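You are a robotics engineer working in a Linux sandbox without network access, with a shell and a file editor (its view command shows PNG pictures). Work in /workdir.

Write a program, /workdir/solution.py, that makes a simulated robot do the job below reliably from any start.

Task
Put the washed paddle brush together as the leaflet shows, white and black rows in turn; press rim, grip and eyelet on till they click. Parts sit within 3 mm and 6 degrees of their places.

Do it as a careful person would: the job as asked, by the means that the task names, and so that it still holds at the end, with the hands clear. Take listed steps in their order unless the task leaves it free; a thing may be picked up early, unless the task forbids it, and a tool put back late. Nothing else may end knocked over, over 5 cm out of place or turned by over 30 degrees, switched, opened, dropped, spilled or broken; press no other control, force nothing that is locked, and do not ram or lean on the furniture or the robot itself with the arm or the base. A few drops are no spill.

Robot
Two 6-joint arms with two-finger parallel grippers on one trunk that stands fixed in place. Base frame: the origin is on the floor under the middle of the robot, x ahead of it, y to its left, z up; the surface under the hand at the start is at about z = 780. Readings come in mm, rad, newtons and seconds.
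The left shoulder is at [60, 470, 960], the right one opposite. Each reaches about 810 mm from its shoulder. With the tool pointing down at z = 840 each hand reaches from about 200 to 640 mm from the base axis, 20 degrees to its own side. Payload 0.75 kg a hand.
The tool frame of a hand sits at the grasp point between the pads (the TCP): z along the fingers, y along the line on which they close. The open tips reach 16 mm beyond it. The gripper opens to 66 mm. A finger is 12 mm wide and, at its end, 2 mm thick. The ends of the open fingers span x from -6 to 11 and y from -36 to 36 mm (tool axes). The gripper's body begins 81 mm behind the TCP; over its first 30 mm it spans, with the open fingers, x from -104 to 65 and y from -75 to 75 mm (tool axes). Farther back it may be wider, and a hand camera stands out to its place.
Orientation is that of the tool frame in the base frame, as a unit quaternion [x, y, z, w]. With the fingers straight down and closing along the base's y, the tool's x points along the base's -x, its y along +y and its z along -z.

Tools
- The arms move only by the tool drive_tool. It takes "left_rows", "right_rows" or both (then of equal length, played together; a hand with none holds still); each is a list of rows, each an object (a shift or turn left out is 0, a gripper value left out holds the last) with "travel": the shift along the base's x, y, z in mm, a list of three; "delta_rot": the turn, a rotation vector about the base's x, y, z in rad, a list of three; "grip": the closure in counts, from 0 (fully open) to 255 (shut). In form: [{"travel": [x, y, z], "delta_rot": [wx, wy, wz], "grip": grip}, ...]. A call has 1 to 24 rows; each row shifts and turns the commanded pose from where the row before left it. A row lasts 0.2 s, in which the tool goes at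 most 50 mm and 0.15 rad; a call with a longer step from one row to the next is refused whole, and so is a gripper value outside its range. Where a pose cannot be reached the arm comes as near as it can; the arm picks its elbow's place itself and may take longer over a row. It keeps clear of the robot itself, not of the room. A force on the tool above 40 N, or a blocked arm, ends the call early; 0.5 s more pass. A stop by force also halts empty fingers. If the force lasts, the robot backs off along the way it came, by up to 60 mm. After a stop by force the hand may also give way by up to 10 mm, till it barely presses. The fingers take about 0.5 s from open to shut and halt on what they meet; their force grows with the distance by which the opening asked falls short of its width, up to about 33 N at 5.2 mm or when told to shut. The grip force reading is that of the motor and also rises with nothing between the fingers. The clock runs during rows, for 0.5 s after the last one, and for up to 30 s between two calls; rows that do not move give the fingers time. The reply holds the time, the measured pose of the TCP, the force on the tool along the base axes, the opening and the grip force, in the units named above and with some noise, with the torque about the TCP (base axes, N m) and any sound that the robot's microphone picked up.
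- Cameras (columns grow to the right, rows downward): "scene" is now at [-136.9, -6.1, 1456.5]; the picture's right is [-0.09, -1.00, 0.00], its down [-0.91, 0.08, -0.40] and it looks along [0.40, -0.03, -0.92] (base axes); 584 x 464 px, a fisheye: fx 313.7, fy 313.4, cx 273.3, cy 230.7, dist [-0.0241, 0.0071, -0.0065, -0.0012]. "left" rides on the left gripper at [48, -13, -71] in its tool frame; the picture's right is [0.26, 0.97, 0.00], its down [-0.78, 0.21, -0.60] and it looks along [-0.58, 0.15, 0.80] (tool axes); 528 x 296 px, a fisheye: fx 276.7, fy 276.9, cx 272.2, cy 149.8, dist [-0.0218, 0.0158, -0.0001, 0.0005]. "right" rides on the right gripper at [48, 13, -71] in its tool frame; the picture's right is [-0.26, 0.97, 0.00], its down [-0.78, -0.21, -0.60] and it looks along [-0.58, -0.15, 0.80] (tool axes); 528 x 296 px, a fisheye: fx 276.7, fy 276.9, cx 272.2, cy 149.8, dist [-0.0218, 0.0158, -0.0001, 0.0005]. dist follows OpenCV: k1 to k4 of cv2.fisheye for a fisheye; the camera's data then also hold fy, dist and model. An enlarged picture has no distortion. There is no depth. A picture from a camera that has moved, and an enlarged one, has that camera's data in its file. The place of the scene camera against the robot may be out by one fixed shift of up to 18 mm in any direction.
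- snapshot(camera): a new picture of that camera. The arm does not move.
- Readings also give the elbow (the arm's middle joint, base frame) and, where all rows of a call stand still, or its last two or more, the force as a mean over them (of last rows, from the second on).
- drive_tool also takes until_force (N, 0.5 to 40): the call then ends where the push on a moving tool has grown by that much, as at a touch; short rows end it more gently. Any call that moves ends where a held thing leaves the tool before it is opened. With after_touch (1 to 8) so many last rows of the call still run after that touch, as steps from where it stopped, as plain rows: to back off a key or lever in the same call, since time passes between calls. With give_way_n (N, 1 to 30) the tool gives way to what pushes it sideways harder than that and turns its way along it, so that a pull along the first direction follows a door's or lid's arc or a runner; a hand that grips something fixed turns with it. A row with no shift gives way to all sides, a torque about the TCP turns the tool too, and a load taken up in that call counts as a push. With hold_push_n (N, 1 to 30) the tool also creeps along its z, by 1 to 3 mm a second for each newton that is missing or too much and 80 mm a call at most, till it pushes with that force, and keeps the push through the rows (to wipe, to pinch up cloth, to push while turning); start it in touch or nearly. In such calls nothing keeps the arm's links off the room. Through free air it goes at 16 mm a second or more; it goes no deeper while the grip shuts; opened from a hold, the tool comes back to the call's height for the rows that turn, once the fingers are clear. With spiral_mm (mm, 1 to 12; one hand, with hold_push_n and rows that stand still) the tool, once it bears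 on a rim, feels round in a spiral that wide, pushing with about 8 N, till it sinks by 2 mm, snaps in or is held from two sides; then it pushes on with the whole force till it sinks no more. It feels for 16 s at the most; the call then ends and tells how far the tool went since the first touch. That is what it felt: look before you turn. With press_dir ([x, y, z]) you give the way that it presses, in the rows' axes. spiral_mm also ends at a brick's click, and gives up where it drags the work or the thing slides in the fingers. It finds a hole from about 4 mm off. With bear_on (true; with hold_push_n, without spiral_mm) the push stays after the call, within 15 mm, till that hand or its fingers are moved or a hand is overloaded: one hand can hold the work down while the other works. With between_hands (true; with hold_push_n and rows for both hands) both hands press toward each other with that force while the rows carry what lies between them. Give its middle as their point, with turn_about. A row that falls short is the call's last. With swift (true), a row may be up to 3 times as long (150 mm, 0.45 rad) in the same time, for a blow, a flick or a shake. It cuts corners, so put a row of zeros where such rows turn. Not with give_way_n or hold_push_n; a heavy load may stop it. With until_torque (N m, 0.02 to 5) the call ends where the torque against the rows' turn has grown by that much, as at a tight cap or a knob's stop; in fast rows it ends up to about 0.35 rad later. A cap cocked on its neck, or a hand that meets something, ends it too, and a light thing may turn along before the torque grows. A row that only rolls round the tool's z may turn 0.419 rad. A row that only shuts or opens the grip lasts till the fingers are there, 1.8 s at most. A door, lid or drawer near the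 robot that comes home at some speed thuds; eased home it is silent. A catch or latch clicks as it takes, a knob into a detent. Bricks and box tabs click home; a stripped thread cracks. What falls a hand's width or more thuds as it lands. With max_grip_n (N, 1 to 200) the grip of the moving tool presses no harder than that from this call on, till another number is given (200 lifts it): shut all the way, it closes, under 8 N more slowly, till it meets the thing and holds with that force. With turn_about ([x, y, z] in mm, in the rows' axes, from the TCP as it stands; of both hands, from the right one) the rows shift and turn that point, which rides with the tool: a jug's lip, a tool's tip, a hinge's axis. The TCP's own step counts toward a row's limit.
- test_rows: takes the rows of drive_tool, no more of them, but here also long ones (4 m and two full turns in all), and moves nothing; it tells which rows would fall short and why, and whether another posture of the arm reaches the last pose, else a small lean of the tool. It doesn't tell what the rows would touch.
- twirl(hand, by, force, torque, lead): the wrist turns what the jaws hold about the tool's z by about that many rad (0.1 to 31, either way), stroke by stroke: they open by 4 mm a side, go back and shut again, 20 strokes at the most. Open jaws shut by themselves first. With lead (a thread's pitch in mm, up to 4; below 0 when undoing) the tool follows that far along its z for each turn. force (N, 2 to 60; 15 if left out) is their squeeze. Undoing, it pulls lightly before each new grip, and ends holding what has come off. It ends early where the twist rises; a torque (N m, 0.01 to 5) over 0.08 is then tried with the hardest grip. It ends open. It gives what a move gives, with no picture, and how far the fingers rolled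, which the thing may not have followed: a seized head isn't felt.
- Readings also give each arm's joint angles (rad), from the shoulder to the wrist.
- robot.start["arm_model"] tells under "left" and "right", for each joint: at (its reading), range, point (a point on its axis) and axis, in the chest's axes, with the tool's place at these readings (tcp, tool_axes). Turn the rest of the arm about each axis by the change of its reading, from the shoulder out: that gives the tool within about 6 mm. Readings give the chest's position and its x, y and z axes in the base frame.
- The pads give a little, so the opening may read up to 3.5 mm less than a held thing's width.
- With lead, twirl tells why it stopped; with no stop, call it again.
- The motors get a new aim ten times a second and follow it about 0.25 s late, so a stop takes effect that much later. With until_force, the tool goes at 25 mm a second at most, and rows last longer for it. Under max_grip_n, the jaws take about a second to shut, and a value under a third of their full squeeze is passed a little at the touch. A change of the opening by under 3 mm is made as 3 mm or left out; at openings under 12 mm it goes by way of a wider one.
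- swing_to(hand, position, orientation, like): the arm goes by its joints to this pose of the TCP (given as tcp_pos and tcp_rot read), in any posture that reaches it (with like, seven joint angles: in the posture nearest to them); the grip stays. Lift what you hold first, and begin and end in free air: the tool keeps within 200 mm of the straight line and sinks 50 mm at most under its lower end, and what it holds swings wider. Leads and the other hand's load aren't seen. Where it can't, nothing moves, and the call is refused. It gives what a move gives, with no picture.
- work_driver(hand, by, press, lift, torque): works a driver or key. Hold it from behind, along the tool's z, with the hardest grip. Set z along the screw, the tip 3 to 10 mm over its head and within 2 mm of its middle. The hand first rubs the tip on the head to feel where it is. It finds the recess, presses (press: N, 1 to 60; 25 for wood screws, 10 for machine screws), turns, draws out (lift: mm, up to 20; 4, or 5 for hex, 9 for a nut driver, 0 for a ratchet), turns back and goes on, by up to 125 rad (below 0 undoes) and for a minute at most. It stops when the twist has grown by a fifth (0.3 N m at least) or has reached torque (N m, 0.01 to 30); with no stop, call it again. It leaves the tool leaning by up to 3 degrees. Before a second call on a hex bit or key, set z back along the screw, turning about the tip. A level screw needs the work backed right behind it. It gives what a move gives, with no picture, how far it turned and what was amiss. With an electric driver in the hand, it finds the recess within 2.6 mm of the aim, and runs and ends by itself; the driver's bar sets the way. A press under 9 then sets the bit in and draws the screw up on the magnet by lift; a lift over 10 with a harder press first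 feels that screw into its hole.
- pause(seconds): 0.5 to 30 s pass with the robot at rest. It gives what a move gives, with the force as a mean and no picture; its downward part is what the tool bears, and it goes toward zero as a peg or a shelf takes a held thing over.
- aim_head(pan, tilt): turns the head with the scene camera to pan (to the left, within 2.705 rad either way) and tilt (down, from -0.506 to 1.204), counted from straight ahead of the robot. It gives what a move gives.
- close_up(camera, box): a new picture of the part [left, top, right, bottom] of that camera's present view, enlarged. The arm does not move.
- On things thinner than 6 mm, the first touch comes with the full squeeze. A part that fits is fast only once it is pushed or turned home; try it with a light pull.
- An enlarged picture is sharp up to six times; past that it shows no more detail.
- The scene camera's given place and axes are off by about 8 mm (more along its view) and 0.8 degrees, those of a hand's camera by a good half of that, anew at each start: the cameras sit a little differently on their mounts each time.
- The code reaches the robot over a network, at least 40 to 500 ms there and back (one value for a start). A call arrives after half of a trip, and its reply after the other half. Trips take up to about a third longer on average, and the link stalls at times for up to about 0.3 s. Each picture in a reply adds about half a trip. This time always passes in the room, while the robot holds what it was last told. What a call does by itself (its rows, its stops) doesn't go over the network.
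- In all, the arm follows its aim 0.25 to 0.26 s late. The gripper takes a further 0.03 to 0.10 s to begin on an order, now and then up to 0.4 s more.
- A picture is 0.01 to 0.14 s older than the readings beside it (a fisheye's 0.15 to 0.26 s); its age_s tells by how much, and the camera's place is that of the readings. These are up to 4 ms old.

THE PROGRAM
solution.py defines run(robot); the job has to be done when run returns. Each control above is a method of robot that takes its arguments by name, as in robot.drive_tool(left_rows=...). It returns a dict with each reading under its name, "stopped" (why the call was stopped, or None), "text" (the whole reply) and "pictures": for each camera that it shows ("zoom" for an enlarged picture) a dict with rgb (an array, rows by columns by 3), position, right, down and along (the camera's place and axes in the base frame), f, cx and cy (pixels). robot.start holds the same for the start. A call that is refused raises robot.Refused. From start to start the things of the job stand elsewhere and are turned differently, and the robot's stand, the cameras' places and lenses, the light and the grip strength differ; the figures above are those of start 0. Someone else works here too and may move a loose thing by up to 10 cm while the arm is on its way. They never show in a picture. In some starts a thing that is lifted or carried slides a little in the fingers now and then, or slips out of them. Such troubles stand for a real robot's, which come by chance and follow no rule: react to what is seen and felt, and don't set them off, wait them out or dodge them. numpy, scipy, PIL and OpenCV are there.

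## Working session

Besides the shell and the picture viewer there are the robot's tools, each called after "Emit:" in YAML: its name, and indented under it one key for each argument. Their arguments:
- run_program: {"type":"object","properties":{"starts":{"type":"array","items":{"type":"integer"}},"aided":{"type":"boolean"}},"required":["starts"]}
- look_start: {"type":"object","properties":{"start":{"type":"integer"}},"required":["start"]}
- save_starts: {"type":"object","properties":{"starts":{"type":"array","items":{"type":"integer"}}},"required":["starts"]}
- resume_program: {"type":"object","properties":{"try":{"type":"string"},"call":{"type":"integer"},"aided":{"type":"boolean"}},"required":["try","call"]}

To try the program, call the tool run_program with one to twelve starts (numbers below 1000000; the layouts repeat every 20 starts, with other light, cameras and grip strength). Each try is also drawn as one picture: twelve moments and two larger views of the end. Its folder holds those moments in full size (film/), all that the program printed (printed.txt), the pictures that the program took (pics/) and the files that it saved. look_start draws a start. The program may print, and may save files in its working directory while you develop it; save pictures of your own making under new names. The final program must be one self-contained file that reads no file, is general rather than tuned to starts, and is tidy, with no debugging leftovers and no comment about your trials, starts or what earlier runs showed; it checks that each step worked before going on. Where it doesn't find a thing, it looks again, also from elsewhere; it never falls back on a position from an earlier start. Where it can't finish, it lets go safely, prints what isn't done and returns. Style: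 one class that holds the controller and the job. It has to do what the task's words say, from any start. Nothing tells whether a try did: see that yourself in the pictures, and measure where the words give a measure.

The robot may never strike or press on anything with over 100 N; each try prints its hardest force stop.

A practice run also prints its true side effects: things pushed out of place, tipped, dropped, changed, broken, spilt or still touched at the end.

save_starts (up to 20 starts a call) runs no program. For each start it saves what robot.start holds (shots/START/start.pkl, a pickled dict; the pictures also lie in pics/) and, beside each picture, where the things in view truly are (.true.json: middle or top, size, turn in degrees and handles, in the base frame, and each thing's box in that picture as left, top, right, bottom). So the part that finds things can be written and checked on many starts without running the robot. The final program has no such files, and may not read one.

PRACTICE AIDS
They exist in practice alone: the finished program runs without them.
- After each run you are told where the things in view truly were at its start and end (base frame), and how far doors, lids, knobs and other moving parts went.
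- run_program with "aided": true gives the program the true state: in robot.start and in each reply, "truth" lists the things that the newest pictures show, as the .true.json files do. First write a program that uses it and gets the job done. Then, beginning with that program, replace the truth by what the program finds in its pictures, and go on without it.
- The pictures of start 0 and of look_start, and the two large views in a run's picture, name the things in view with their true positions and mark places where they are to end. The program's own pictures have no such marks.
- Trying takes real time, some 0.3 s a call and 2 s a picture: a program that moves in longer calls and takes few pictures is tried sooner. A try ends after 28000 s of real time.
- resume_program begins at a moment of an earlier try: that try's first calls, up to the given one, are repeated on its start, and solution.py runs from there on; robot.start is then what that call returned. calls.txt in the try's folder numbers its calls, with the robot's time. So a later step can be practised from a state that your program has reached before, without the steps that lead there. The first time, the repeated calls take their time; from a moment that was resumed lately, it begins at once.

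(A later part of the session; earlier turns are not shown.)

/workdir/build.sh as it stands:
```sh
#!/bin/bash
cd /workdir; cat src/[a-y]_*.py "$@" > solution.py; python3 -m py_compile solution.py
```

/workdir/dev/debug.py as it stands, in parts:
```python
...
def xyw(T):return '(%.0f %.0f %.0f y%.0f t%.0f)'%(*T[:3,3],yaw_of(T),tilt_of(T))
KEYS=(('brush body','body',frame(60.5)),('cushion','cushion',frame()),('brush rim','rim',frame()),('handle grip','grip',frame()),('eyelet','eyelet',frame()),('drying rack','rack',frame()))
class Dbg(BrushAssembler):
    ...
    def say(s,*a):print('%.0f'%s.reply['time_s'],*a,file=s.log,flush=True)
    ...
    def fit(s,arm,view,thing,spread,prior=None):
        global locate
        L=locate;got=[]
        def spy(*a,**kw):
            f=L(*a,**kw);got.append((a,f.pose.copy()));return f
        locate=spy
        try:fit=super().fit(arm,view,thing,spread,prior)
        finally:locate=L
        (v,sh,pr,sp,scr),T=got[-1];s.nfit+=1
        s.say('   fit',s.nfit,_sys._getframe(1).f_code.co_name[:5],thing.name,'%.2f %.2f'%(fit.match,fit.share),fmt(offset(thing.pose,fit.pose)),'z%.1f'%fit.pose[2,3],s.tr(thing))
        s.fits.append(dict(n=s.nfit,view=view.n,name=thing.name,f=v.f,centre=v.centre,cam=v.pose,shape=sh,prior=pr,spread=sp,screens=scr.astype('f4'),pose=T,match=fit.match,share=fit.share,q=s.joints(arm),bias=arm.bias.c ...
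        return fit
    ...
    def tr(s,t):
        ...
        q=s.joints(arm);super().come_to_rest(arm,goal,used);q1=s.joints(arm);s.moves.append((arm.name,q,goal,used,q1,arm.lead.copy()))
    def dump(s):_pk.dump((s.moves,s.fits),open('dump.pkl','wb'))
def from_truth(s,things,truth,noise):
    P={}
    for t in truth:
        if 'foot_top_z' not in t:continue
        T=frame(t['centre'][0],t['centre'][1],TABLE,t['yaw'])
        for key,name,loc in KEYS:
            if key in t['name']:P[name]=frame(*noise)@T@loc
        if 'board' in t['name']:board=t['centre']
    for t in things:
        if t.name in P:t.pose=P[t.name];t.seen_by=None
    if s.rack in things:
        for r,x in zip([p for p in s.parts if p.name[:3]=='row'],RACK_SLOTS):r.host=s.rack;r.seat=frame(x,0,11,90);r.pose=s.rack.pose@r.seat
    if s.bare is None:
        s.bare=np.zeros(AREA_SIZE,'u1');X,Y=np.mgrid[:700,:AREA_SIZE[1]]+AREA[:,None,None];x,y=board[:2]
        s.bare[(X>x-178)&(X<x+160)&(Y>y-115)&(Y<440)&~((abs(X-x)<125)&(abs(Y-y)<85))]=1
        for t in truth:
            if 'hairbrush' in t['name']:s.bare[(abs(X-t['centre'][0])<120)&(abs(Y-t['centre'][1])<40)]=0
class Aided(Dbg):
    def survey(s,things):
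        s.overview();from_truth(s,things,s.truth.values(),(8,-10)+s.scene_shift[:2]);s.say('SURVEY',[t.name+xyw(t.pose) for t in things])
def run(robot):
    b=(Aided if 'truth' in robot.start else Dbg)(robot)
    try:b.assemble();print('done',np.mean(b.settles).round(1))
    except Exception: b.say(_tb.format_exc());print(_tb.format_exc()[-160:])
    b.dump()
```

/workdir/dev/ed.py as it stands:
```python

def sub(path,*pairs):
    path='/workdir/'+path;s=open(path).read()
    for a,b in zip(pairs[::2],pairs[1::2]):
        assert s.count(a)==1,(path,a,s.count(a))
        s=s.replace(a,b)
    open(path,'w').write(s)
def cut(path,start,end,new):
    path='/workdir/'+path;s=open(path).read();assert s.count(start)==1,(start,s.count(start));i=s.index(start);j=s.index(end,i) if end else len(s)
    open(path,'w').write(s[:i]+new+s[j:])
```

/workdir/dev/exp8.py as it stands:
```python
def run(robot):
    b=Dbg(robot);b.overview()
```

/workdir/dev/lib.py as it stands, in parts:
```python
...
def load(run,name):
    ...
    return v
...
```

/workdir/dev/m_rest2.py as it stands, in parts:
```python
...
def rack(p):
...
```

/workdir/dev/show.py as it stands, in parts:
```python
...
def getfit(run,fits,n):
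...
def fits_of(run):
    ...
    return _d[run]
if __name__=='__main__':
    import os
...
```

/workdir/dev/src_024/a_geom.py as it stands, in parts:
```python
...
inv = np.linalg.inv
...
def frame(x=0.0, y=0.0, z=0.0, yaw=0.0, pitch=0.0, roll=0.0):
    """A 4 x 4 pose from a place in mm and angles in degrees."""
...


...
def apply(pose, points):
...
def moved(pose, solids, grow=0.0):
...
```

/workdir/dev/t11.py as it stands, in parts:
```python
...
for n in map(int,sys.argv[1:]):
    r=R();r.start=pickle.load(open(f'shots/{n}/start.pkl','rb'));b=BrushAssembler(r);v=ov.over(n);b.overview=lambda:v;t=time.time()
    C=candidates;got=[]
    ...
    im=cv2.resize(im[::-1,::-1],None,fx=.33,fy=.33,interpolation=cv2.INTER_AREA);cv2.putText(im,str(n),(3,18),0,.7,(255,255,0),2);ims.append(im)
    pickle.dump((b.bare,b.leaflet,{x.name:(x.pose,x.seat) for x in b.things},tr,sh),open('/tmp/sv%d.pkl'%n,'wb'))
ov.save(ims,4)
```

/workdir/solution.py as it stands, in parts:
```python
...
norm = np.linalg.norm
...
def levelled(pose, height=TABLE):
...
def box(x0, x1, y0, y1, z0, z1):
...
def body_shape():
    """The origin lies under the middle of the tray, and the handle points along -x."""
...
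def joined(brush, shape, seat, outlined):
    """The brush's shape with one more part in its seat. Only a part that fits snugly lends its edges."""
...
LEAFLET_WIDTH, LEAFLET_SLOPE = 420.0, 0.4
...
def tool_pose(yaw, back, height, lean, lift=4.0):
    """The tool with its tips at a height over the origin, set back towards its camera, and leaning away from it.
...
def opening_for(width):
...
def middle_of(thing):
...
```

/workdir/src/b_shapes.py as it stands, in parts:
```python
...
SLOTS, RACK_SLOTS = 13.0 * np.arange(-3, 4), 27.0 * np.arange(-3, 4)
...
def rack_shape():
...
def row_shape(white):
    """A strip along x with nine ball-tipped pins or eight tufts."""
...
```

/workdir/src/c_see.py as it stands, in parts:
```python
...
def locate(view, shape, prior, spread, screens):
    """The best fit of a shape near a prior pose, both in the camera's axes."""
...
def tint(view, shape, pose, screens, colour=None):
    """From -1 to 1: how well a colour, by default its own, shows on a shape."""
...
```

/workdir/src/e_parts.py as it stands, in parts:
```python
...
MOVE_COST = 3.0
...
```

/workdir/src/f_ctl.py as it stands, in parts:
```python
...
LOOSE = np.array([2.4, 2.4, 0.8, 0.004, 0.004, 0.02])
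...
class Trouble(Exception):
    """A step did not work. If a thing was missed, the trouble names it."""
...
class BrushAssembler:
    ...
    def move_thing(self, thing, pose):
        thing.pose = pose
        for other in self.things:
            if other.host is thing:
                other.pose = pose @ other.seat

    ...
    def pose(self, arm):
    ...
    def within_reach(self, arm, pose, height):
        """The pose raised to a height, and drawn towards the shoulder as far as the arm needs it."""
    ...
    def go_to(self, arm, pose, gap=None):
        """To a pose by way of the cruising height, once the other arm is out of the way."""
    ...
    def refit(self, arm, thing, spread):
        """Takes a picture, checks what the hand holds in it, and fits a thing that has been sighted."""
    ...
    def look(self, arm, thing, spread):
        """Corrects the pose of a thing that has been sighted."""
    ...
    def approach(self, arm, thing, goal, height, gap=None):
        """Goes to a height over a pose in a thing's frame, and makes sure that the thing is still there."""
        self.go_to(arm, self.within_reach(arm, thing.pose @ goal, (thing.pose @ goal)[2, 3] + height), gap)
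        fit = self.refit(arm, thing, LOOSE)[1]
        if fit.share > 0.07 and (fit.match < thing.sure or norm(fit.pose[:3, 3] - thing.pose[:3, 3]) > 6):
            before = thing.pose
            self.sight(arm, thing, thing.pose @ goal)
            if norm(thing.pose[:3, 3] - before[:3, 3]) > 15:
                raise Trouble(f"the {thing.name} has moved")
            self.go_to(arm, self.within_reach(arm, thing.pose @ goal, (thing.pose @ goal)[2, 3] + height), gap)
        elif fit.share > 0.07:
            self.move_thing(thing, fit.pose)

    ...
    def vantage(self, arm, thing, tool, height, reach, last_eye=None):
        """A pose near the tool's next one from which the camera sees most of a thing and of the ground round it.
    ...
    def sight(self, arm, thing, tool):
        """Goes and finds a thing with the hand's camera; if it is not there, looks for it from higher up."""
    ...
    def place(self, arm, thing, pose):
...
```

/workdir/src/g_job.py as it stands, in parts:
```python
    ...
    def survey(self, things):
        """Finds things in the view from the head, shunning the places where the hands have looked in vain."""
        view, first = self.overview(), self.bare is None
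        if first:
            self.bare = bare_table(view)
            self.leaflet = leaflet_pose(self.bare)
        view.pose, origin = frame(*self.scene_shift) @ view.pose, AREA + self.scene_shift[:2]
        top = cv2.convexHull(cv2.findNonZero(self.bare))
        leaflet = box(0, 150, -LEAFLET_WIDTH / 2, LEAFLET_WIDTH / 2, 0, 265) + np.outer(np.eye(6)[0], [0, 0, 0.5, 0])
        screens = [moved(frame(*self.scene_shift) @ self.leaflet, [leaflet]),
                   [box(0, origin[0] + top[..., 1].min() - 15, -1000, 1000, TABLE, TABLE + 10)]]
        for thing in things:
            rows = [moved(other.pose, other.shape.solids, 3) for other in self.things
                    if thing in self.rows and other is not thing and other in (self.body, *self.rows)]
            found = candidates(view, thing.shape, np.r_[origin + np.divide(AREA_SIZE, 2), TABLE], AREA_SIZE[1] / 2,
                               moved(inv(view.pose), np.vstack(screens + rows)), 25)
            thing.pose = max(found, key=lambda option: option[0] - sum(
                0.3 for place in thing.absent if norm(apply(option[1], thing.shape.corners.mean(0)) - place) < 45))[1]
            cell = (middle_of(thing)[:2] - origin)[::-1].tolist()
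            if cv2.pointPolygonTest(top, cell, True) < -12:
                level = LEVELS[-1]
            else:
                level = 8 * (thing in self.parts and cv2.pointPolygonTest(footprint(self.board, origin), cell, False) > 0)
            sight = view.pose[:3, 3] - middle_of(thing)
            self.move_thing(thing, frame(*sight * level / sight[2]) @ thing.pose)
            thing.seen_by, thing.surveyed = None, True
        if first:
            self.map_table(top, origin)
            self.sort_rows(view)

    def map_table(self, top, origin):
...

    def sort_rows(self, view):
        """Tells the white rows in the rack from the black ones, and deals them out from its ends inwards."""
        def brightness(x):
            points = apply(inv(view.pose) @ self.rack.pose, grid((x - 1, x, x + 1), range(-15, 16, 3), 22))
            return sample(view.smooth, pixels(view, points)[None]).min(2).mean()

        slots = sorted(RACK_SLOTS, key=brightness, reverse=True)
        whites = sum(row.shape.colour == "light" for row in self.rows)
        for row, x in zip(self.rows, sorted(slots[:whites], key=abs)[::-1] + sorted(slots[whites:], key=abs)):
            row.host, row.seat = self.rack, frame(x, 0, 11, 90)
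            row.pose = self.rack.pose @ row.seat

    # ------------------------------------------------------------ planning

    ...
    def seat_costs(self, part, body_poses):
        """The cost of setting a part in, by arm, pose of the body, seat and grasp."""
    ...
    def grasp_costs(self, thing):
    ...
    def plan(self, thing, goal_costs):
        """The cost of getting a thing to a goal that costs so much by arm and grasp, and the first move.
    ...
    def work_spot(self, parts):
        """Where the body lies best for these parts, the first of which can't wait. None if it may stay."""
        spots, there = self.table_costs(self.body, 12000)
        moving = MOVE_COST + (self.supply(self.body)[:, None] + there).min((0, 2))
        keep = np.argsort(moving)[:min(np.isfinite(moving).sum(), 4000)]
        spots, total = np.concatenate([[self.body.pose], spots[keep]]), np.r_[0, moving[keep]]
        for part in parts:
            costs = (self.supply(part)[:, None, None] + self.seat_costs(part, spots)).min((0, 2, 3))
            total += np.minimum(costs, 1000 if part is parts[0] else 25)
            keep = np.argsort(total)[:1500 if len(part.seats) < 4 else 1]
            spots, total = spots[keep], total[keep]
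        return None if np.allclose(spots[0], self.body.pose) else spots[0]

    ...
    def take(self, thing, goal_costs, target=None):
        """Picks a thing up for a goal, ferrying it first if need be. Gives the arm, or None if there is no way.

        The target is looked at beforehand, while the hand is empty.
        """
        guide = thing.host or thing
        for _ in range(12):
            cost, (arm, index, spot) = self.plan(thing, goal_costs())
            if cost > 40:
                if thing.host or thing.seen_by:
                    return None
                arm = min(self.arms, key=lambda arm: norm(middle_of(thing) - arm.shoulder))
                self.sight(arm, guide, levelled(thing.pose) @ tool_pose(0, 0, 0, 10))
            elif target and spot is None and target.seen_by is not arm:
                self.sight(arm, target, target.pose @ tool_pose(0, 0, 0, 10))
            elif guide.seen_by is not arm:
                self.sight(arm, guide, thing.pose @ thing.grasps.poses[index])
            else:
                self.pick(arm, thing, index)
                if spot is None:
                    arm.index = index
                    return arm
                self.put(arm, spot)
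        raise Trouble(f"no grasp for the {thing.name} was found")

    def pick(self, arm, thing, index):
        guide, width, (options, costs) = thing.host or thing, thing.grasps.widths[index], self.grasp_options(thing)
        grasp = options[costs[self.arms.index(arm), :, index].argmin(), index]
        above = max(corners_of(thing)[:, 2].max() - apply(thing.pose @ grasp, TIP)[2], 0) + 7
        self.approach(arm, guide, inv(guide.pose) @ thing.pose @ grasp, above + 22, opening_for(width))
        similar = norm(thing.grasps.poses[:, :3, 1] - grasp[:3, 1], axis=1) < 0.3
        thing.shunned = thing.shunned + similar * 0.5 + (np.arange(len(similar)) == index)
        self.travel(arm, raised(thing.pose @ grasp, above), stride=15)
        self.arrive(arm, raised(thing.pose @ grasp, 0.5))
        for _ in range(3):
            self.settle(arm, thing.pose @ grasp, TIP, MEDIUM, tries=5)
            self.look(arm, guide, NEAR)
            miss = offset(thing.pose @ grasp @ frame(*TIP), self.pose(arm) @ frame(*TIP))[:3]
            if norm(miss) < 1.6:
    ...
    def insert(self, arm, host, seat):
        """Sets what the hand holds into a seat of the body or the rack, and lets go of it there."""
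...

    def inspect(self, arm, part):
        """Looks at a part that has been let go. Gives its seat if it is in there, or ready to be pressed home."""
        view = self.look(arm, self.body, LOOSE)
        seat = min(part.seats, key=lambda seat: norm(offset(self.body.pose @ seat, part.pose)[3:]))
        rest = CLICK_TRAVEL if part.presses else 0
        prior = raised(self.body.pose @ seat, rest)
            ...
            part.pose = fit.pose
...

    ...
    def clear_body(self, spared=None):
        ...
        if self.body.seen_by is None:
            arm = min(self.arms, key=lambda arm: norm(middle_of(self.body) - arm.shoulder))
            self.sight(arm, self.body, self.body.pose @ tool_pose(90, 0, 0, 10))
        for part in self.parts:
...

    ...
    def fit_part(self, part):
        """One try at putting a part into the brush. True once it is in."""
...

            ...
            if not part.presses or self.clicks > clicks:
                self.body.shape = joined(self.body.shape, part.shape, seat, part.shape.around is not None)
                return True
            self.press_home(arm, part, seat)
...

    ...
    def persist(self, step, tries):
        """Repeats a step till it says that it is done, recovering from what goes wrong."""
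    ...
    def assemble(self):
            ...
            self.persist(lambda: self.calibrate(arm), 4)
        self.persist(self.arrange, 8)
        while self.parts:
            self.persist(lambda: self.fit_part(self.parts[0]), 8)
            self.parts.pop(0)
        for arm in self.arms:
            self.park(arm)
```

View /workdir/v/a.png

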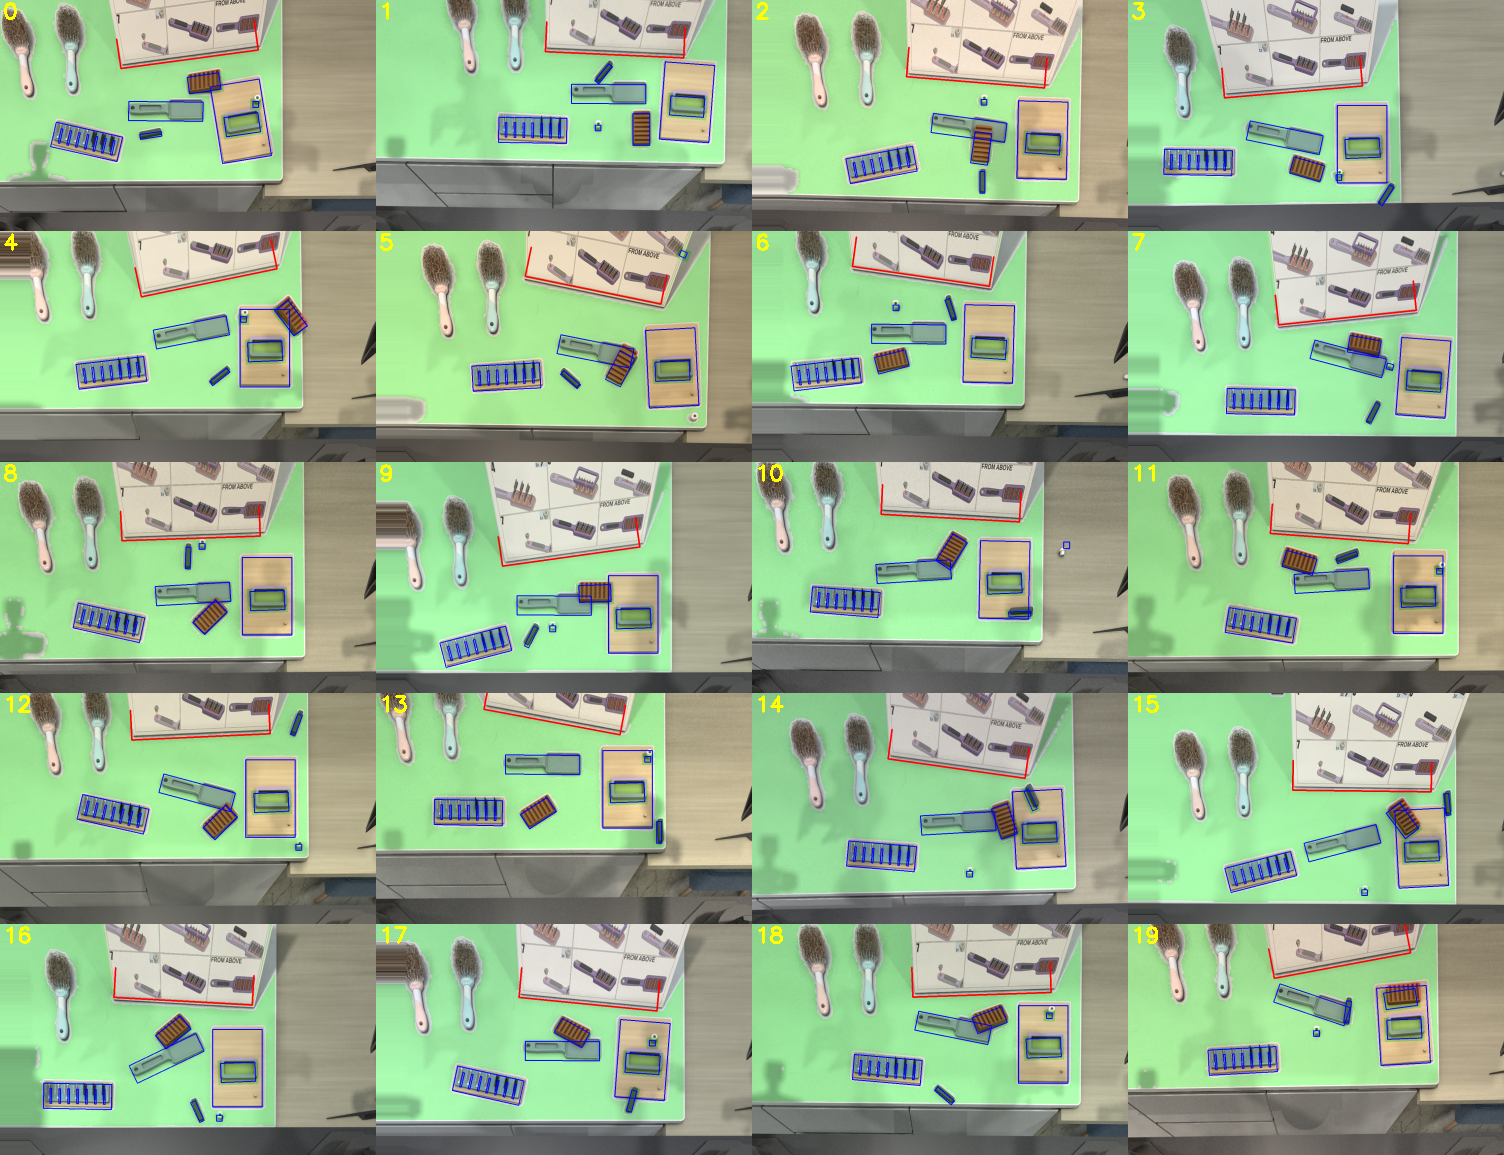

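```bash
cd /workdir; cat > dev/t12.py <<'E'
from show import *
import collections,re
S=collections.defaultdict(list);W,B=row_shape(True),row_shape(False)
for s in(3,9,15,16,7):
    run='024_start%d'%s;F=fits_of(run)
    taken=[float(l.split()[0]) for l in open(f'/workdir/runs/{run}/log.txt') if 'INSERT row' in l]
    for d in F:
        if d['name']!='rack' or d['who']!='refit' or d['match']<.7:continue
        v,_=getfit(run,F,d['n']);P=v.pose@d['pose'];n=sum(t<d['time'] for t in taken)
        xs=sorted(RACK_SLOTS,key=lambda x:-apply(P,[x,0,0])[1]);tcp=apply(inv(P),d['tcp'])
        for k,x in enumerate(xs):
            if abs(x-tcp[0])>40 or tcp[2]<50:continue
            kind='empty' if k<n else 'white' if k<4 else 'black';T=d['pose']@frame(x,0,11,90)
            scr=np.vstack([d['screens'][:2],moved(d['pose'],rack_shape().solids,.4)])
            for nm,sh in(('W',W),('B',B)):
                if (kind,nm) in(('white','B'),('black','W')):continue
                f=locate(v,sh,T,np.array([1,1,.5,.04,.02,.03]),scr)
                S[kind,nm].append((f.match,f.share,tint(v,sh,f.pose,scr,'light'),tint(v,sh,f.pose,scr,'dark')))
for k,v in sorted(S.items()):print(k,len(v),*np.percentile(v,[0,10,50,90,100],axis=0).T,sep='\n   ')
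E
python3 dev/t12.py
```

```text
('black', 'B')
   30
   [0.63 0.72 0.77 0.8  0.82]
   [0.57 0.58 0.62 0.63 0.63]
   [-1.   -1.   -1.   -0.96 -0.84]
   [0.27 0.87 1.   1.   1.  ]
('empty', 'B')
   28
   [0.27 0.35 0.48 0.63 0.79]
   [0.26 0.58 0.61 0.63 0.63]
   [-1.   -1.   -1.   -0.91  0.33]
   [-1.   -1.   -0.99 -0.94 -0.93]
('empty', 'W')
   28
   [0.17 0.26 0.33 0.51 0.55]
   [0.29 0.63 0.67 0.68 0.68]
   [-1.   -1.   -1.   -0.81  0.33]
   [-1.   -1.   -0.99 -0.93 -0.93]
('white', 'W')
   34
   [0.64 0.67 0.85 0.89 0.91]
   [0.62 0.64 0.65 0.67 0.68]
   [-0.4   0.39  0.88  1.    1.  ]
   [-1.   -1.   -1.   -0.76 -0.23]
```

```bash
cd /workdir; python3 - <<'E'
import sys;sys.path.insert(0,'dev')
from ed import *
cut('src/g_job.py','''    def sort_rows(self, view):''','''    # ------------------------------------------------------------ planning''','')
sub('src/g_job.py','''            self.sort_rows(view)
''','','''box(0, 150, -LEAFLET_WIDTH / 2, LEAFLET_WIDTH / 2, 0, 265) + np.outer(np.eye(6)[0], [0, 0, 0.5, 0])''',
'''box(-4, 150, -LEAFLET_WIDTH / 2 - 15, LEAFLET_WIDTH / 2 + 15, 0, 265)
        leaflet[0, 2] = LEAFLET_SLOPE''',
'''        self.approach(arm, guide, inv(guide.pose) @ thing.pose @ grasp, above + 22, opening_for(width))
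''','''        view = self.approach(arm, guide, inv(guide.pose) @ thing.pose @ grasp, above + 22, opening_for(width))
        if thing.host and not self.stands(arm, view, thing):
            thing.host = thing.seen_by = None
            raise Trouble(f"{thing.name} is not in the rack")
''','''    def inspect(self, arm, part):''','''    def nearest_arm(self, thing):
        return min(self.arms, key=lambda arm: norm(middle_of(thing) - arm.shoulder))

    def look_over(self, thing, height):
        """A picture of all of a thing from the nearer hand, and that arm."""
        arm, tool = self.nearest_arm(thing), levelled(thing.pose) @ tool_pose(90, 0, 0, 25)
        if thing.seen_by is not arm:
            self.sight(arm, thing, tool)
        self.go_to(arm, self.vantage(arm, thing, tool, height, 10), 66)
        return arm, self.look(arm, thing, LOOSE)

    def stands(self, arm, view, row):
        """Whether a row of the right colour is where it is thought to be, as far as a picture shows the place."""
        fit = self.fit(arm, view, row, np.array([1.0, 1.0, 0.5, 0.03, 0.03, 0.03]))
        return fit.share < 0.2 or fit.match > 0.52 and fit.tint > -0.6

    def sort_rows(self):
        """Tells the white rows in the rack from the black ones, and deals them out from its ends inwards."""
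        arm, view = self.look_over(self.rack, 105)
        screens = self.screens(arm, view, self.rack)

        def lightness(x):
            pose = inv(view.pose) @ self.rack.pose @ frame(x, 0, 11, 90)
            return np.subtract(*(tint(view, self.rows[0].shape, pose, screens, one) for one in ("light", "dark")))

        slots = sorted(RACK_SLOTS, key=lightness, reverse=True)
        whites = sum(row.shape.colour == "light" for row in self.rows)
        for row, x in zip(self.rows, sorted(slots[:whites], key=abs)[::-1] + sorted(slots[whites:], key=abs)):
            row.host, row.seat = self.rack, frame(x, 0, 11, 90)
        self.move_thing(self.rack, self.rack.pose)
        return lightness(slots[whites - 1]) > lightness(slots[whites]) + 0.4

    def count_as_fitted(self, parts):
        self.fitted, self.body.shape = parts, body_shape()
        for part in parts:
            self.body.shape = joined(self.body.shape, part.shape, part.seat, part not in self.rows)

    def check_rows(self):
        """Makes sure that the rows still stand in their slots; those that don't are to be fitted again."""
        (arm, view), fitted, lost = self.look_over(self.body, 62), self.fitted, []
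        for row in self.rows:
            self.count_as_fitted([part for part in fitted if part is not row])
            row.pose, row.seen_by = self.body.pose @ row.seat, None
            if not self.stands(arm, view, row):
                lost.append(row)
        self.count_as_fitted([part for part in fitted if part not in lost])
        self.parts[:0] = lost
        return True

    def inspect(self, arm, part):''','''                arm = min(self.arms, key=lambda arm: norm(middle_of(thing) - arm.shoulder))
                self.sight(arm, guide, levelled''','''                self.sight(self.nearest_arm(thing), guide, levelled''','''            arm = min(self.arms, key=lambda arm: norm(middle_of(self.body) - arm.shoulder))
            self.sight(arm, self.body, self.body.pose''','''            self.sight(self.nearest_arm(self.body), self.body, self.body.pose''',
'''                self.body.shape = joined(self.body.shape, part.shape, seat, part.shape.around is not None)
''','''                part.seat = seat
                self.count_as_fitted([*self.fitted, self.parts.pop(0)])
''','''        self.persist(self.arrange, 8)
        while self.parts:
            self.persist(lambda: self.fit_part(self.parts[0]), 8)
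            self.parts.pop(0)
''','''        self.persist(self.sort_rows, 4)
        self.persist(self.arrange, 8)
        checks = 3
        while self.parts:
            self.persist(lambda: self.fit_part(self.parts[0]), 10)
            if checks and self.parts and self.parts[0].name == "rim":
                checks -= 1
                self.persist(self.check_rows, 4)
''')
sub('src/f_ctl.py','''        for other in self.things:
            if other.host is thing:''','''        for other in self.parts:
            if other.host is thing:''','''        fit = self.refit(arm, thing, LOOSE)[1]
''','''        view, fit = self.refit(arm, thing, LOOSE)
''','''            self.go_to(arm, self.within_reach(arm, thing.pose @ goal, (thing.pose @ goal)[2, 3] + height), gap)
        elif fit.share > 0.07:
            self.move_thing(thing, fit.pose)
''','''            self.go_to(arm, self.within_reach(arm, thing.pose @ goal, (thing.pose @ goal)[2, 3] + height), gap)
            return self.look(arm, thing, LOOSE)
        if fit.share > 0.07:
            self.move_thing(thing, fit.pose)
        return view
''')
E
cat > dev/t4.py <<'E'
import sys,json,time,pickle,io
exec(open('solution.py').read())
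class R:pass
def setup(n):
    r=R();r.start=pickle.load(open(f'shots/{n}/start.pkl','rb'));b=BrushAssembler(r)
    b.bare,b.leaflet,P,tr,sh=pickle.load(open('/tmp/sv%d.pkl'%n,'rb'));b.scene_shift=np.r_[np.subtract(tr['body']['centre'][:2],apply(P['body'][0],[-60.5,0,0])[:2]),0]
    for t in(b.body,b.rack,b.board,*b.parts):
        t.pose,t.seat=P[t.name]
        if t.name=='eyelet' and t.name in tr and tr[t.name]['tilt']<5:t.pose=frame(0,0,780)
        if t.name in tr:t.pose=frame(*(tr[t.name]['centre']-middle_of(t))*[1,1,t.name not in('body','rack','board')])@t.pose
        elif t not in b.rows:t.pose=frame(*b.scene_shift)@t.pose
    for row,x in zip(b.rows,sorted(RACK_SLOTS,key=lambda x:-apply(b.rack.pose,[x,0,0])[1])):row.host=b.rack;row.seat=frame(x,0,11,90)
    b.move_thing(b.rack,b.rack.pose);return b
if __name__=='__main__':
  for n in map(int,sys.argv[1:]):
    b=setup(n);out=[]
    for p in list(b.parts):
        for k in range(2):
            if p.name=='cushion' and not k or k:
                t=time.time();sp=b.work_spot(b.parts);out.append('[%s %.0f %.0fs]'%(None if sp is None else xyw(sp),b.grasp_costs(b.body).min(),time.time()-t))
                if sp is not None:b.body.pose=sp
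            c,(arm,i,spot)=b.plan(p,b.seat_costs(p,b.body.pose[None])[:,0].min(1))
            if c<=40:break
        out.append('%s:%.0f%s%d%s'%(p.name[:3].replace('row','r'),c,arm.name[0],i%10*10-45,'' if spot is None else '>%d,%d'%tuple(spot[:2,3])))
        p.seat=p.seats[0];b.count_as_fitted([*b.fitted,b.parts.pop(0)])
    print(n,*out,flush=True)
E
./build.sh dev/debug.py; (python3 dev/t4.py 0 1 13 10 12 > /tmp/a.txt 2>&1 &) ; python3 dev/t4.py 8 11 14 18 19; sleep 5; cat /tmp/a.txt
```

```text
8 [(331 6 780 y180 t0) 0 2s] cus:2r-5 r:0l15 r:0l15 r:0l15 r:0l5 r:1l5 r:1l5 r:1l-5 rim:1r5 gri:7r25 eye:5r25
11 [(306 -54 780 y90 t0) 0 6s] cus:8r-25 r:1l25 r:0l15 r:0l15 r:0l15 r:3l15 r:2l5 r:1l5 rim:1r5 gri:4r5 eye:0r5
14 [(324 -57 780 y135 t0) 0 8s] cus:1r5 r:1l25 r:1l25 r:0l15 r:0l15 r:3l15 r:2l15 r:1l-5 rim:1r5 gri:2r-15 eye:0r5
18 [(414 -65 780 y105 t0) 2 7s] cus:3r15 r:3l35 r:2l35 r:1l25 r:1l25 r:6l35 r:5l25 r:3l15 rim:1r5 gri:1r5 eye:0r5
19 [(407 -18 780 y105 t0) 4 4s] cus:4r15 r:1l25 r:1l25 r:0l15 r:0l15 r:4l15 r:2l15 r:2l5 rim:2r15 gri:2r25 eye:1r25
0 [(356 -6 780 y-90 t0) 1 1s] cus:18r-35 r:0l5 r:0l15 r:0l15 r:1l15 r:1l5 r:1l5 r:2l15 rim:1r5 gri:1l5 eye:5r25>435,9
1 [None 1 7s] cus:2r-5 r:7l25>409,-83 r:8l25>409,-83 r:9r45 r:4r35 r:6r35 r:5r25 r:3r15 rim:2r15 gri:11r25 eye:4r25
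13 [(532 472 780 y30 t0) 7 1s] cus:3l-15 r:0l5 r:0l5 r:0l5 r:0l5 r:1l-5 r:1l-5 r:1l-5 rim:11r5>420,-72 gri:6r5>388,-40 eye:5r15>388,-24
10 [(376 -53 780 y-75 t0) 1 2s] cus:11r-25 r:1l15 r:1l25 r:1l25 r:2l25 r:3l-15 r:3l15 r:4l25 rim:1r5 gri:3r15 eye:10r-15>455,-44
12 [(438 -10 780 y180 t0) 1 4s] cus:3r-15 r:4l35 r:2l25 r:1l25 r:1l25 r:6l25 r:5l15 r:3l15 rim:3r25 gri:14r-35 eye:9r35
```

```bash
cd /workdir; python3 - <<'E'
import sys;sys.path.insert(0,'dev')
from ed import *
sub('src/g_job.py','''            if checks and self.parts and''','''            if len(self.fitted) == 1:
                self.persist(self.arrange, 8)
            if checks and self.parts and''','''        moving = MOVE_COST + (self.supply''','''        moving = MOVE_COST * (1 + 2 * len(self.fitted)) + (self.supply''')
cut('dev/debug.py','def from_truth(','def run(robot):','')
sub('dev/debug.py',"b=(Aided if 'truth' in robot.start else Dbg)(robot)","b=Dbg(robot)","    def dump(s):","""    def survey(s,things):
        super().survey(things);s.say('SURVEY',[t.name+xyw(t.pose) for t in things],'call',s.ncall)
    def sort_rows(s):
        r=super().sort_rows();s.say('ROWS',r,[int(round((x.pose[1,3]-s.rack.pose[1,3])/27)) for x in s.rows],'call',s.ncall);return r
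    def check_rows(s):
        r=super().check_rows();s.say('CHECK',[p.name for p in s.parts]);return r
    def second_sight(s,*a):
        v,f=super().second_sight(*a);s.say(' second',f and xyw(f.pose));return v,f
    def dump(s):""","'%.2f %.2f'%(fit.match,fit.share)","'%.2f %.2f %.1f'%(fit.match,fit.share,fit.tint)","('drying rack','rack',frame()))","('drying rack','rack',frame()),('board','board',frame()))")
E
./build.sh dev/debug.py
```

```text
(no output)
```

Emit:
run_program:
  starts: [0,1,7,10,12,13]
  aided: true

```text
start 0: the program ran to its end; ended at 1661 s after 814 calls; force stops 0; side effects: none; picture: runs/026_start0/film.png
truly, at the start (base frame, mm): paddle brush body middle [510.0, 55.0, 785.0], turned -90.0 degrees; pin row middle [438.0, 372.0, 803.0], turned -104.0 degrees; bristle row middle [411.0, 267.0, 802.0], turned -104.0 degrees; pin row middle [431.0, 346.0, 803.0], turned -104.0 degrees; bristle row middle [405.0, 241.0, 802.0], turned -104.0 degrees; pin row middle [425.0, 319.0, 803.0], turned -104.0 degrees; bristle row middle [398.0, 215.0, 802.0], turned -104.0 degrees; pin row middle [418.0, 293.0, 803.0], turned -104.0 degrees; slotted cushion middle [588.0, -61.0, 791.0], turned -88.0 degrees; brush rim middle [466.0, -176.0, 793.0], turned -80.0 degrees; handle grip middle [437.0, 101.0, 786.0], turned 101.0 degrees; hanging eyelet middle [526.0, -216.0, 796.0], turned -89.0 degrees; brush parts board middle [478.0, -174.0, 787.0], turned -80.0 degrees; drying rack middle [418.0, 293.0, 788.0], turned -104.0 degrees; brush leaflet middle [770.0, -9.0, 913.0], turned -83.0 degrees
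truly, at the end (base frame, mm): paddle brush body middle [337.0, 41.0, 785.0], turned -95.0 degrees; pin row middle [335.0, 20.0, 799.0], turned 85.0 degrees; bristle row middle [333.0, 7.0, 798.0], turned -95.0 degrees; pin row middle [332.0, -6.0, 799.0], turned 85.0 degrees; bristle row middle [331.0, -19.0, 798.0], turned 85.0 degrees; pin row middle [330.0, -32.0, 799.0], turned -95.0 degrees; bristle row middle [329.0, -45.0, 798.0], turned -95.0 degrees; pin row middle [328.0, -58.0, 799.0], turned 85.0 degrees; slotted cushion middle [332.0, -19.0, 789.0], turned -95.0 degrees; brush rim middle [466.0, -176.0, 793.0], turned -80.0 degrees; handle grip middle [437.0, 101.0, 786.0], turned 101.0 degrees; drying rack middle [419.0, 293.0, 788.0], turned -104.0 degrees; brush parts board middle [478.0, -174.0, 787.0], turned -80.0 degrees; tail comb middle [345.0, -570.0, 759.0], turned -82.0 degrees; brush leaflet middle [770.0, -9.0, 913.0], turned -83.0 degrees; sideboard right door middle [302.0, -16.0, 459.0], turned to 0.0 degrees (shut 0.0, open 88.0)
truly, parts that move: sideboard top drawer slides from 0 (shut) to 400 (open) mm: 0 at the start, 0 to 0 on the way, 0 at the end; sideboard right door turns from 0 (shut) to 88 (open) degrees: 0 at the start, 0 to 0 on the way, 0 at the end
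951 s: the row 2 was not found
1072 s: the row 3 was not found
1147 s: the row 3 was not found
1218 s: the row 3 was not found
1288 s: the row 3 was not found
1356 s: the row 3 was not found
1414 s: the row 3 was not found
1502 s: the row 3 was not found
1584 s: the row 3 was not found
1661 s: the row 3 was not found
^^^^^^^^^^^^^
  File "solution.py", line 1416, in sight
    raise Trouble(f"the {thing.name} was not found", thing)
<run_path>.Trouble: the row 3 was not found

start 1: the program ran to its end; ended at 1213 s after 686 calls; force stops 0; side effects: none; picture: runs/026_start1/film.png
truly, at the start (base frame, mm): paddle brush body middle [552.0, -144.0, 785.0], turned -89.0 degrees; pin row middle [441.0, 166.0, 803.0], turned -92.0 degrees; bristle row middle [437.0, 58.0, 802.0], turned -92.0 degrees; pin row middle [440.0, 139.0, 803.0], turned -92.0 degrees; bristle row middle [437.0, 31.0, 802.0], turned -92.0 degrees; pin row middle [439.0, 112.0, 803.0], turned -92.0 degrees; bristle row middle [436.0, 4.0, 802.0], turned -92.0 degrees; pin row middle [438.0, 85.0, 803.0], turned -92.0 degrees; slotted cushion middle [445.0, -242.0, 785.0], turned 2.0 degrees; brush rim middle [518.0, -380.0, 793.0], turned -93.0 degrees; handle grip middle [611.0, -127.0, 786.0], turned -39.0 degrees; hanging eyelet middle [447.0, -111.0, 788.0], turned -29.0 degrees; drying rack middle [438.0, 85.0, 788.0], turned -92.0 degrees; brush parts board middle [530.0, -381.0, 787.0], turned -93.0 degrees
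truly, at the end (base frame, mm): paddle brush body middle [527.0, 420.0, 785.0], turned 77.0 degrees; pin row middle [531.0, 441.0, 799.0], turned -103.0 degrees; bristle row middle [534.0, 454.0, 798.0], turned -103.0 degrees; pin row middle [537.0, 466.0, 799.0], turned -103.0 degrees; bristle row middle [540.0, 479.0, 798.0], turned 77.0 degrees; pin row middle [543.0, 492.0, 799.0], turned -103.0 degrees; pin row middle [451.0, 511.0, 791.0], turned 164.0 degrees; slotted cushion middle [540.0, 479.0, 789.0], turned -103.0 degrees; brush rim middle [518.0, -380.0, 793.0], turned -93.0 degrees; handle grip middle [611.0, -127.0, 786.0], turned -39.0 degrees; hanging eyelet middle [447.0, -111.0, 788.0], turned -29.0 degrees; brush parts board middle [530.0, -381.0, 787.0], turned -93.0 degrees; brush leaflet middle [770.0, -166.0, 913.0], turned -91.0 degrees; drying rack middle [438.0, 86.0, 788.0], turned -92.0 degrees; hairbrush middle [724.0, 140.0, 796.0], turned 1.0 degrees; hair clump middle [796.0, 142.0, 814.0]
truly, parts that move: sideboard top drawer slides from 0 (shut) to 400 (open) mm: 0 at the start, 0 to 0 on the way, 0 at the end; sideboard right door turns from 0 (shut) to 88 (open) degrees: 0 at the start, 0 to 0 on the way, 0 at the end
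834 s: the row 5 was not found
1003 s: the row 3 was not found
1058 s: the row 3 was not found
1133 s: the row 3 was not found
^^^^^^^^^^^^^^^^^^^^^
  File "solution.py", line 1924, in persist
    raise trouble or Trouble("it cannot be reached")
<run_path>.Trouble: it cannot be reached

start 7: the program ran to its end; ended at 1399 s after 927 calls; force stops 0; side effects: none; picture: runs/026_start7/film.png
truly, at the start (base frame, mm): paddle brush body middle [438.0, -124.0, 785.0], turned -105.0 degrees; pin row middle [308.0, 219.0, 803.0], turned -91.0 degrees; bristle row middle [305.0, 111.0, 802.0], turned -91.0 degrees; pin row middle [307.0, 192.0, 803.0], turned -91.0 degrees; bristle row middle [305.0, 84.0, 802.0], turned -91.0 degrees; pin row middle [307.0, 165.0, 803.0], turned -91.0 degrees; bristle row middle [304.0, 57.0, 802.0], turned -91.0 degrees; pin row middle [306.0, 138.0, 803.0], turned -91.0 degrees; slotted cushion middle [472.0, -170.0, 789.0], turned -101.0 degrees; brush rim middle [369.0, -348.0, 793.0], turned -94.0 degrees; handle grip middle [272.0, -197.0, 786.0], turned 153.0 degrees; hanging eyelet middle [410.0, -246.0, 788.0], turned 11.0 degrees; brush parts board middle [381.0, -349.0, 787.0], turned -94.0 degrees; drying rack middle [306.0, 138.0, 788.0], turned -91.0 degrees; brush leaflet middle [642.0, -110.0, 913.0], turned -84.0 degrees; hairbrush middle [574.0, 190.0, 796.0], turned 1.0 degrees
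truly, at the end (base frame, mm): paddle brush body middle [408.0, -36.0, 785.0], turned 92.0 degrees; pin row middle [407.0, -14.0, 799.0], turned -88.0 degrees; bristle row middle [407.0, -1.0, 798.0], turned -88.0 degrees; pin row middle [407.0, 11.0, 799.0], turned -88.0 degrees; bristle row middle [406.0, 25.0, 798.0], turned 92.0 degrees; pin row middle [406.0, 38.0, 799.0], turned -87.0 degrees; bristle row middle [405.0, 51.0, 798.0], turned -87.0 degrees; pin row middle [405.0, 64.0, 799.0], turned 93.0 degrees; slotted cushion middle [406.0, 25.0, 789.0], turned 92.0 degrees; brush rim middle [406.0, 25.0, 792.0], turned 92.0 degrees; handle grip middle [410.0, -82.0, 793.0], turned -88.0 degrees; hanging eyelet middle [412.0, -135.0, 789.0], turned -126.0 degrees; brush parts board middle [381.0, -349.0, 787.0], turned -94.0 degrees; drying rack middle [305.0, 138.0, 788.0], turned -91.0 degrees; tail comb middle [245.0, -720.0, 759.0], turned -82.0 degrees; hairbrush middle [563.0, 336.0, 796.0], turned 9.0 degrees
done 3.0

start 10: the program ran to its end; ended at 1746 s after 865 calls; force stops 0; side effects: none; picture: runs/026_start10/film.png
truly, at the start (base frame, mm): paddle brush body middle [503.0, 37.0, 785.0], turned -86.0 degrees; pin row middle [413.0, 316.0, 803.0], turned -93.0 degrees; bristle row middle [408.0, 208.0, 802.0], turned -93.0 degrees; pin row middle [412.0, 289.0, 803.0], turned -93.0 degrees; bristle row middle [407.0, 181.0, 802.0], turned -93.0 degrees; pin row middle [411.0, 262.0, 803.0], turned -93.0 degrees; bristle row middle [406.0, 154.0, 802.0], turned -93.0 degrees; pin row middle [409.0, 235.0, 803.0], turned -93.0 degrees; slotted cushion middle [561.0, -76.0, 790.0], turned -28.0 degrees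; brush rim middle [468.0, -235.0, 793.0], turned -90.0 degrees; handle grip middle [378.0, -280.0, 794.0], turned -86.0 degrees; hanging eyelet middle [579.0, -414.0, 765.0], turned -24.0 degrees; brush parts board middle [480.0, -235.0, 787.0], turned -90.0 degrees; drying rack middle [409.0, 235.0, 788.0], turned -93.0 degrees
truly, at the end (base frame, mm): paddle brush body middle [420.0, 82.0, 785.0], turned -151.0 degrees; pin row middle [400.0, 72.0, 799.0], turned -151.0 degrees; bristle row middle [389.0, 66.0, 798.0], turned -151.0 degrees; pin row middle [378.0, 60.0, 799.0], turned 29.0 degrees; bristle row middle [367.0, 53.0, 798.0], turned -151.0 degrees; pin row middle [355.0, 47.0, 799.0], turned -151.0 degrees; bristle row middle [344.0, 41.0, 798.0], turned -151.0 degrees; pin row middle [333.0, 34.0, 799.0], turned 29.0 degrees; slotted cushion middle [367.0, 53.0, 789.0], turned 29.0 degrees; brush rim middle [468.0, -235.0, 793.0], turned -90.0 degrees; handle grip middle [378.0, -280.0, 794.0], turned -86.0 degrees; hanging eyelet middle [579.0, -414.0, 765.0], turned -24.0 degrees; hairbrush middle [674.0, 290.0, 796.0], turned 1.0 degrees; hair clump middle [746.0, 292.0, 814.0]; hairbrush middle [663.0, 436.0, 796.0], turned 9.0 degrees; hair clump middle [735.0, 448.0, 816.0]
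truly, parts that move: sideboard top drawer slides from 0 (shut) to 400 (open) mm: 0 at the start, 0 to 0 on the way, 0 at the end; sideboard right door turns from 0 (shut) to 88 (open) degrees: 0 at the start, 0 to 0 on the way, 0 at the end
457 s: no grasp for the body was found
1020 s: the row 5 was not found
1126 s: the row 5 was not found
1190 s: the row 5 was not found
1286 s: the row 5 was not found
1362 s: the row 5 was not found
1444 s: the row 5 was not found
1532 s: the row 5 was not found
1598 s: the row 5 was not found
1678 s: the row 5 was not found
1746 s: the row 5 was not found
^^^^^^^^^^^^^
  File "solution.py", line 1416, in sight
    raise Trouble(f"the {thing.name} was not found", thing)
<run_path>.Trouble: the row 5 was not found

start 12: the program ran to its end; ended at 1256 s after 680 calls; force stops 0; side effects: none; picture: runs/026_start12/film.png
truly, at the start (base frame, mm): paddle brush body middle [548.0, -60.0, 785.0], turned -106.0 degrees; pin row middle [499.0, 274.0, 803.0], turned -101.0 degrees; bristle row middle [477.0, 168.0, 802.0], turned -101.0 degrees; pin row middle [493.0, 248.0, 803.0], turned -101.0 degrees; bristle row middle [472.0, 142.0, 802.0], turned -101.0 degrees; pin row middle [488.0, 221.0, 803.0], turned -101.0 degrees; bristle row middle [467.0, 115.0, 802.0], turned -101.0 degrees; pin row middle [483.0, 195.0, 803.0], turned -101.0 degrees; slotted cushion middle [454.0, -128.0, 789.0], turned 131.0 degrees; brush rim middle [518.0, -285.0, 793.0], turned -90.0 degrees; handle grip middle [752.0, -362.0, 786.0], turned 160.0 degrees; hanging eyelet middle [379.0, -365.0, 788.0], turned 178.0 degrees; drying rack middle [483.0, 195.0, 788.0], turned -101.0 degrees; brush parts board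 middle [530.0, -285.0, 787.0], turned -90.0 degrees
truly, at the end (base frame, mm): paddle brush body middle [480.0, 437.0, 785.0], turned 46.0 degrees; pin row middle [494.0, 452.0, 799.0], turned -135.0 degrees; bristle row middle [503.0, 461.0, 798.0], turned -134.0 degrees; pin row middle [512.0, 471.0, 799.0], turned -134.0 degrees; bristle row middle [521.0, 480.0, 798.0], turned -134.0 degrees; pin row middle [530.0, 489.0, 799.0], turned -134.0 degrees; bristle row middle [539.0, 499.0, 798.0], turned 46.0 degrees; pin row middle [548.0, 508.0, 799.0], turned 46.0 degrees; slotted cushion middle [521.0, 480.0, 789.0], turned -134.0 degrees; brush rim middle [518.0, -285.0, 793.0], turned -90.0 degrees; handle grip middle [752.0, -362.0, 786.0], turned 160.0 degrees; hanging eyelet middle [379.0, -365.0, 788.0], turned 178.0 degrees; brush parts board middle [530.0, -285.0, 787.0], turned -90.0 degrees; brush leaflet middle [821.0, -72.0, 913.0], turned -88.0 degrees; drying rack middle [480.0, 195.0, 788.0], turned -101.0 degrees
truly, parts that move: sideboard top drawer slides from 0 (shut) to 400 (open) mm: 0 at the start, 0 to 0 on the way, 0 at the end; sideboard right door turns from 0 (shut) to 88 (open) degrees: 0 at the start, 0 to 0 on the way, 0 at the end
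987 s: the row 4 was not found
1044 s: the row 4 was not found
1122 s: the row 4 was not found
1181 s: the row 4 was not found
^^^^^^^^^^^^^^^^^^^^^
  File "solution.py", line 1924, in persist
    raise trouble or Trouble("it cannot be reached")
<run_path>.Trouble: it cannot be reached

start 13: the program ran to its end; ended at 1395 s after 972 calls; force stops 0; side effects: none; picture: runs/026_start13/film.png
truly, at the start (base frame, mm): paddle brush body middle [599.0, 19.0, 785.0], turned -91.0 degrees; pin row middle [459.0, 319.0, 803.0], turned -90.0 degrees; bristle row middle [458.0, 211.0, 802.0], turned -90.0 degrees; pin row middle [459.0, 292.0, 803.0], turned -90.0 degrees; bristle row middle [458.0, 184.0, 802.0], turned -90.0 degrees; pin row middle [459.0, 265.0, 803.0], turned -90.0 degrees; bristle row middle [458.0, 157.0, 802.0], turned -90.0 degrees; pin row middle [459.0, 238.0, 803.0], turned -90.0 degrees; slotted cushion middle [456.0, 33.0, 785.0], turned -59.0 degrees; brush rim middle [515.0, -234.0, 793.0], turned -90.0 degrees; handle grip middle [396.0, -330.0, 786.0], turned -178.0 degrees; hanging eyelet middle [611.0, -293.0, 796.0], turned 11.0 degrees; drying rack middle [459.0, 238.0, 788.0], turned -90.0 degrees; brush parts board middle [527.0, -234.0, 787.0], turned -90.0 degrees
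truly, at the end (base frame, mm): paddle brush body middle [486.0, 449.0, 785.0], turned 27.0 degrees; pin row middle [505.0, 459.0, 799.0], turned -153.0 degrees; bristle row middle [517.0, 465.0, 798.0], turned -153.0 degrees; pin row middle [528.0, 470.0, 799.0], turned -153.0 degrees; bristle row middle [540.0, 476.0, 798.0], turned 27.0 degrees; pin row middle [551.0, 482.0, 799.0], turned 27.0 degrees; bristle row middle [563.0, 488.0, 798.0], turned 27.0 degrees; pin row middle [575.0, 494.0, 799.0], turned 28.0 degrees; slotted cushion middle [540.0, 476.0, 789.0], turned -153.0 degrees; brush rim middle [540.0, 477.0, 792.0], turned 27.0 degrees; handle grip middle [445.0, 427.0, 793.0], turned 27.0 degrees; hanging eyelet middle [398.0, 403.0, 789.0], turned 70.0 degrees; tail comb middle [395.0, -620.0, 759.0], turned -82.0 degrees; drying rack middle [458.0, 239.0, 788.0], turned -90.0 degrees; brush parts board middle [527.0, -234.0, 787.0], turned -90.0 degrees; sideboard top drawer middle [542.0, 402.0, 640.0], slid to 0.0 (shut 0.0, open 400.0)
truly, parts that move: sideboard top drawer slides from 0 (shut) to 400 (open) mm: 0 at the start, 0 to 0 on the way, 0 at the end; sideboard right door turns from 0 (shut) to 88 (open) degrees: 0 at the start, 0 to 0 on the way, 0 at the end
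982 s: the grip is not where it was
done 2.3
```

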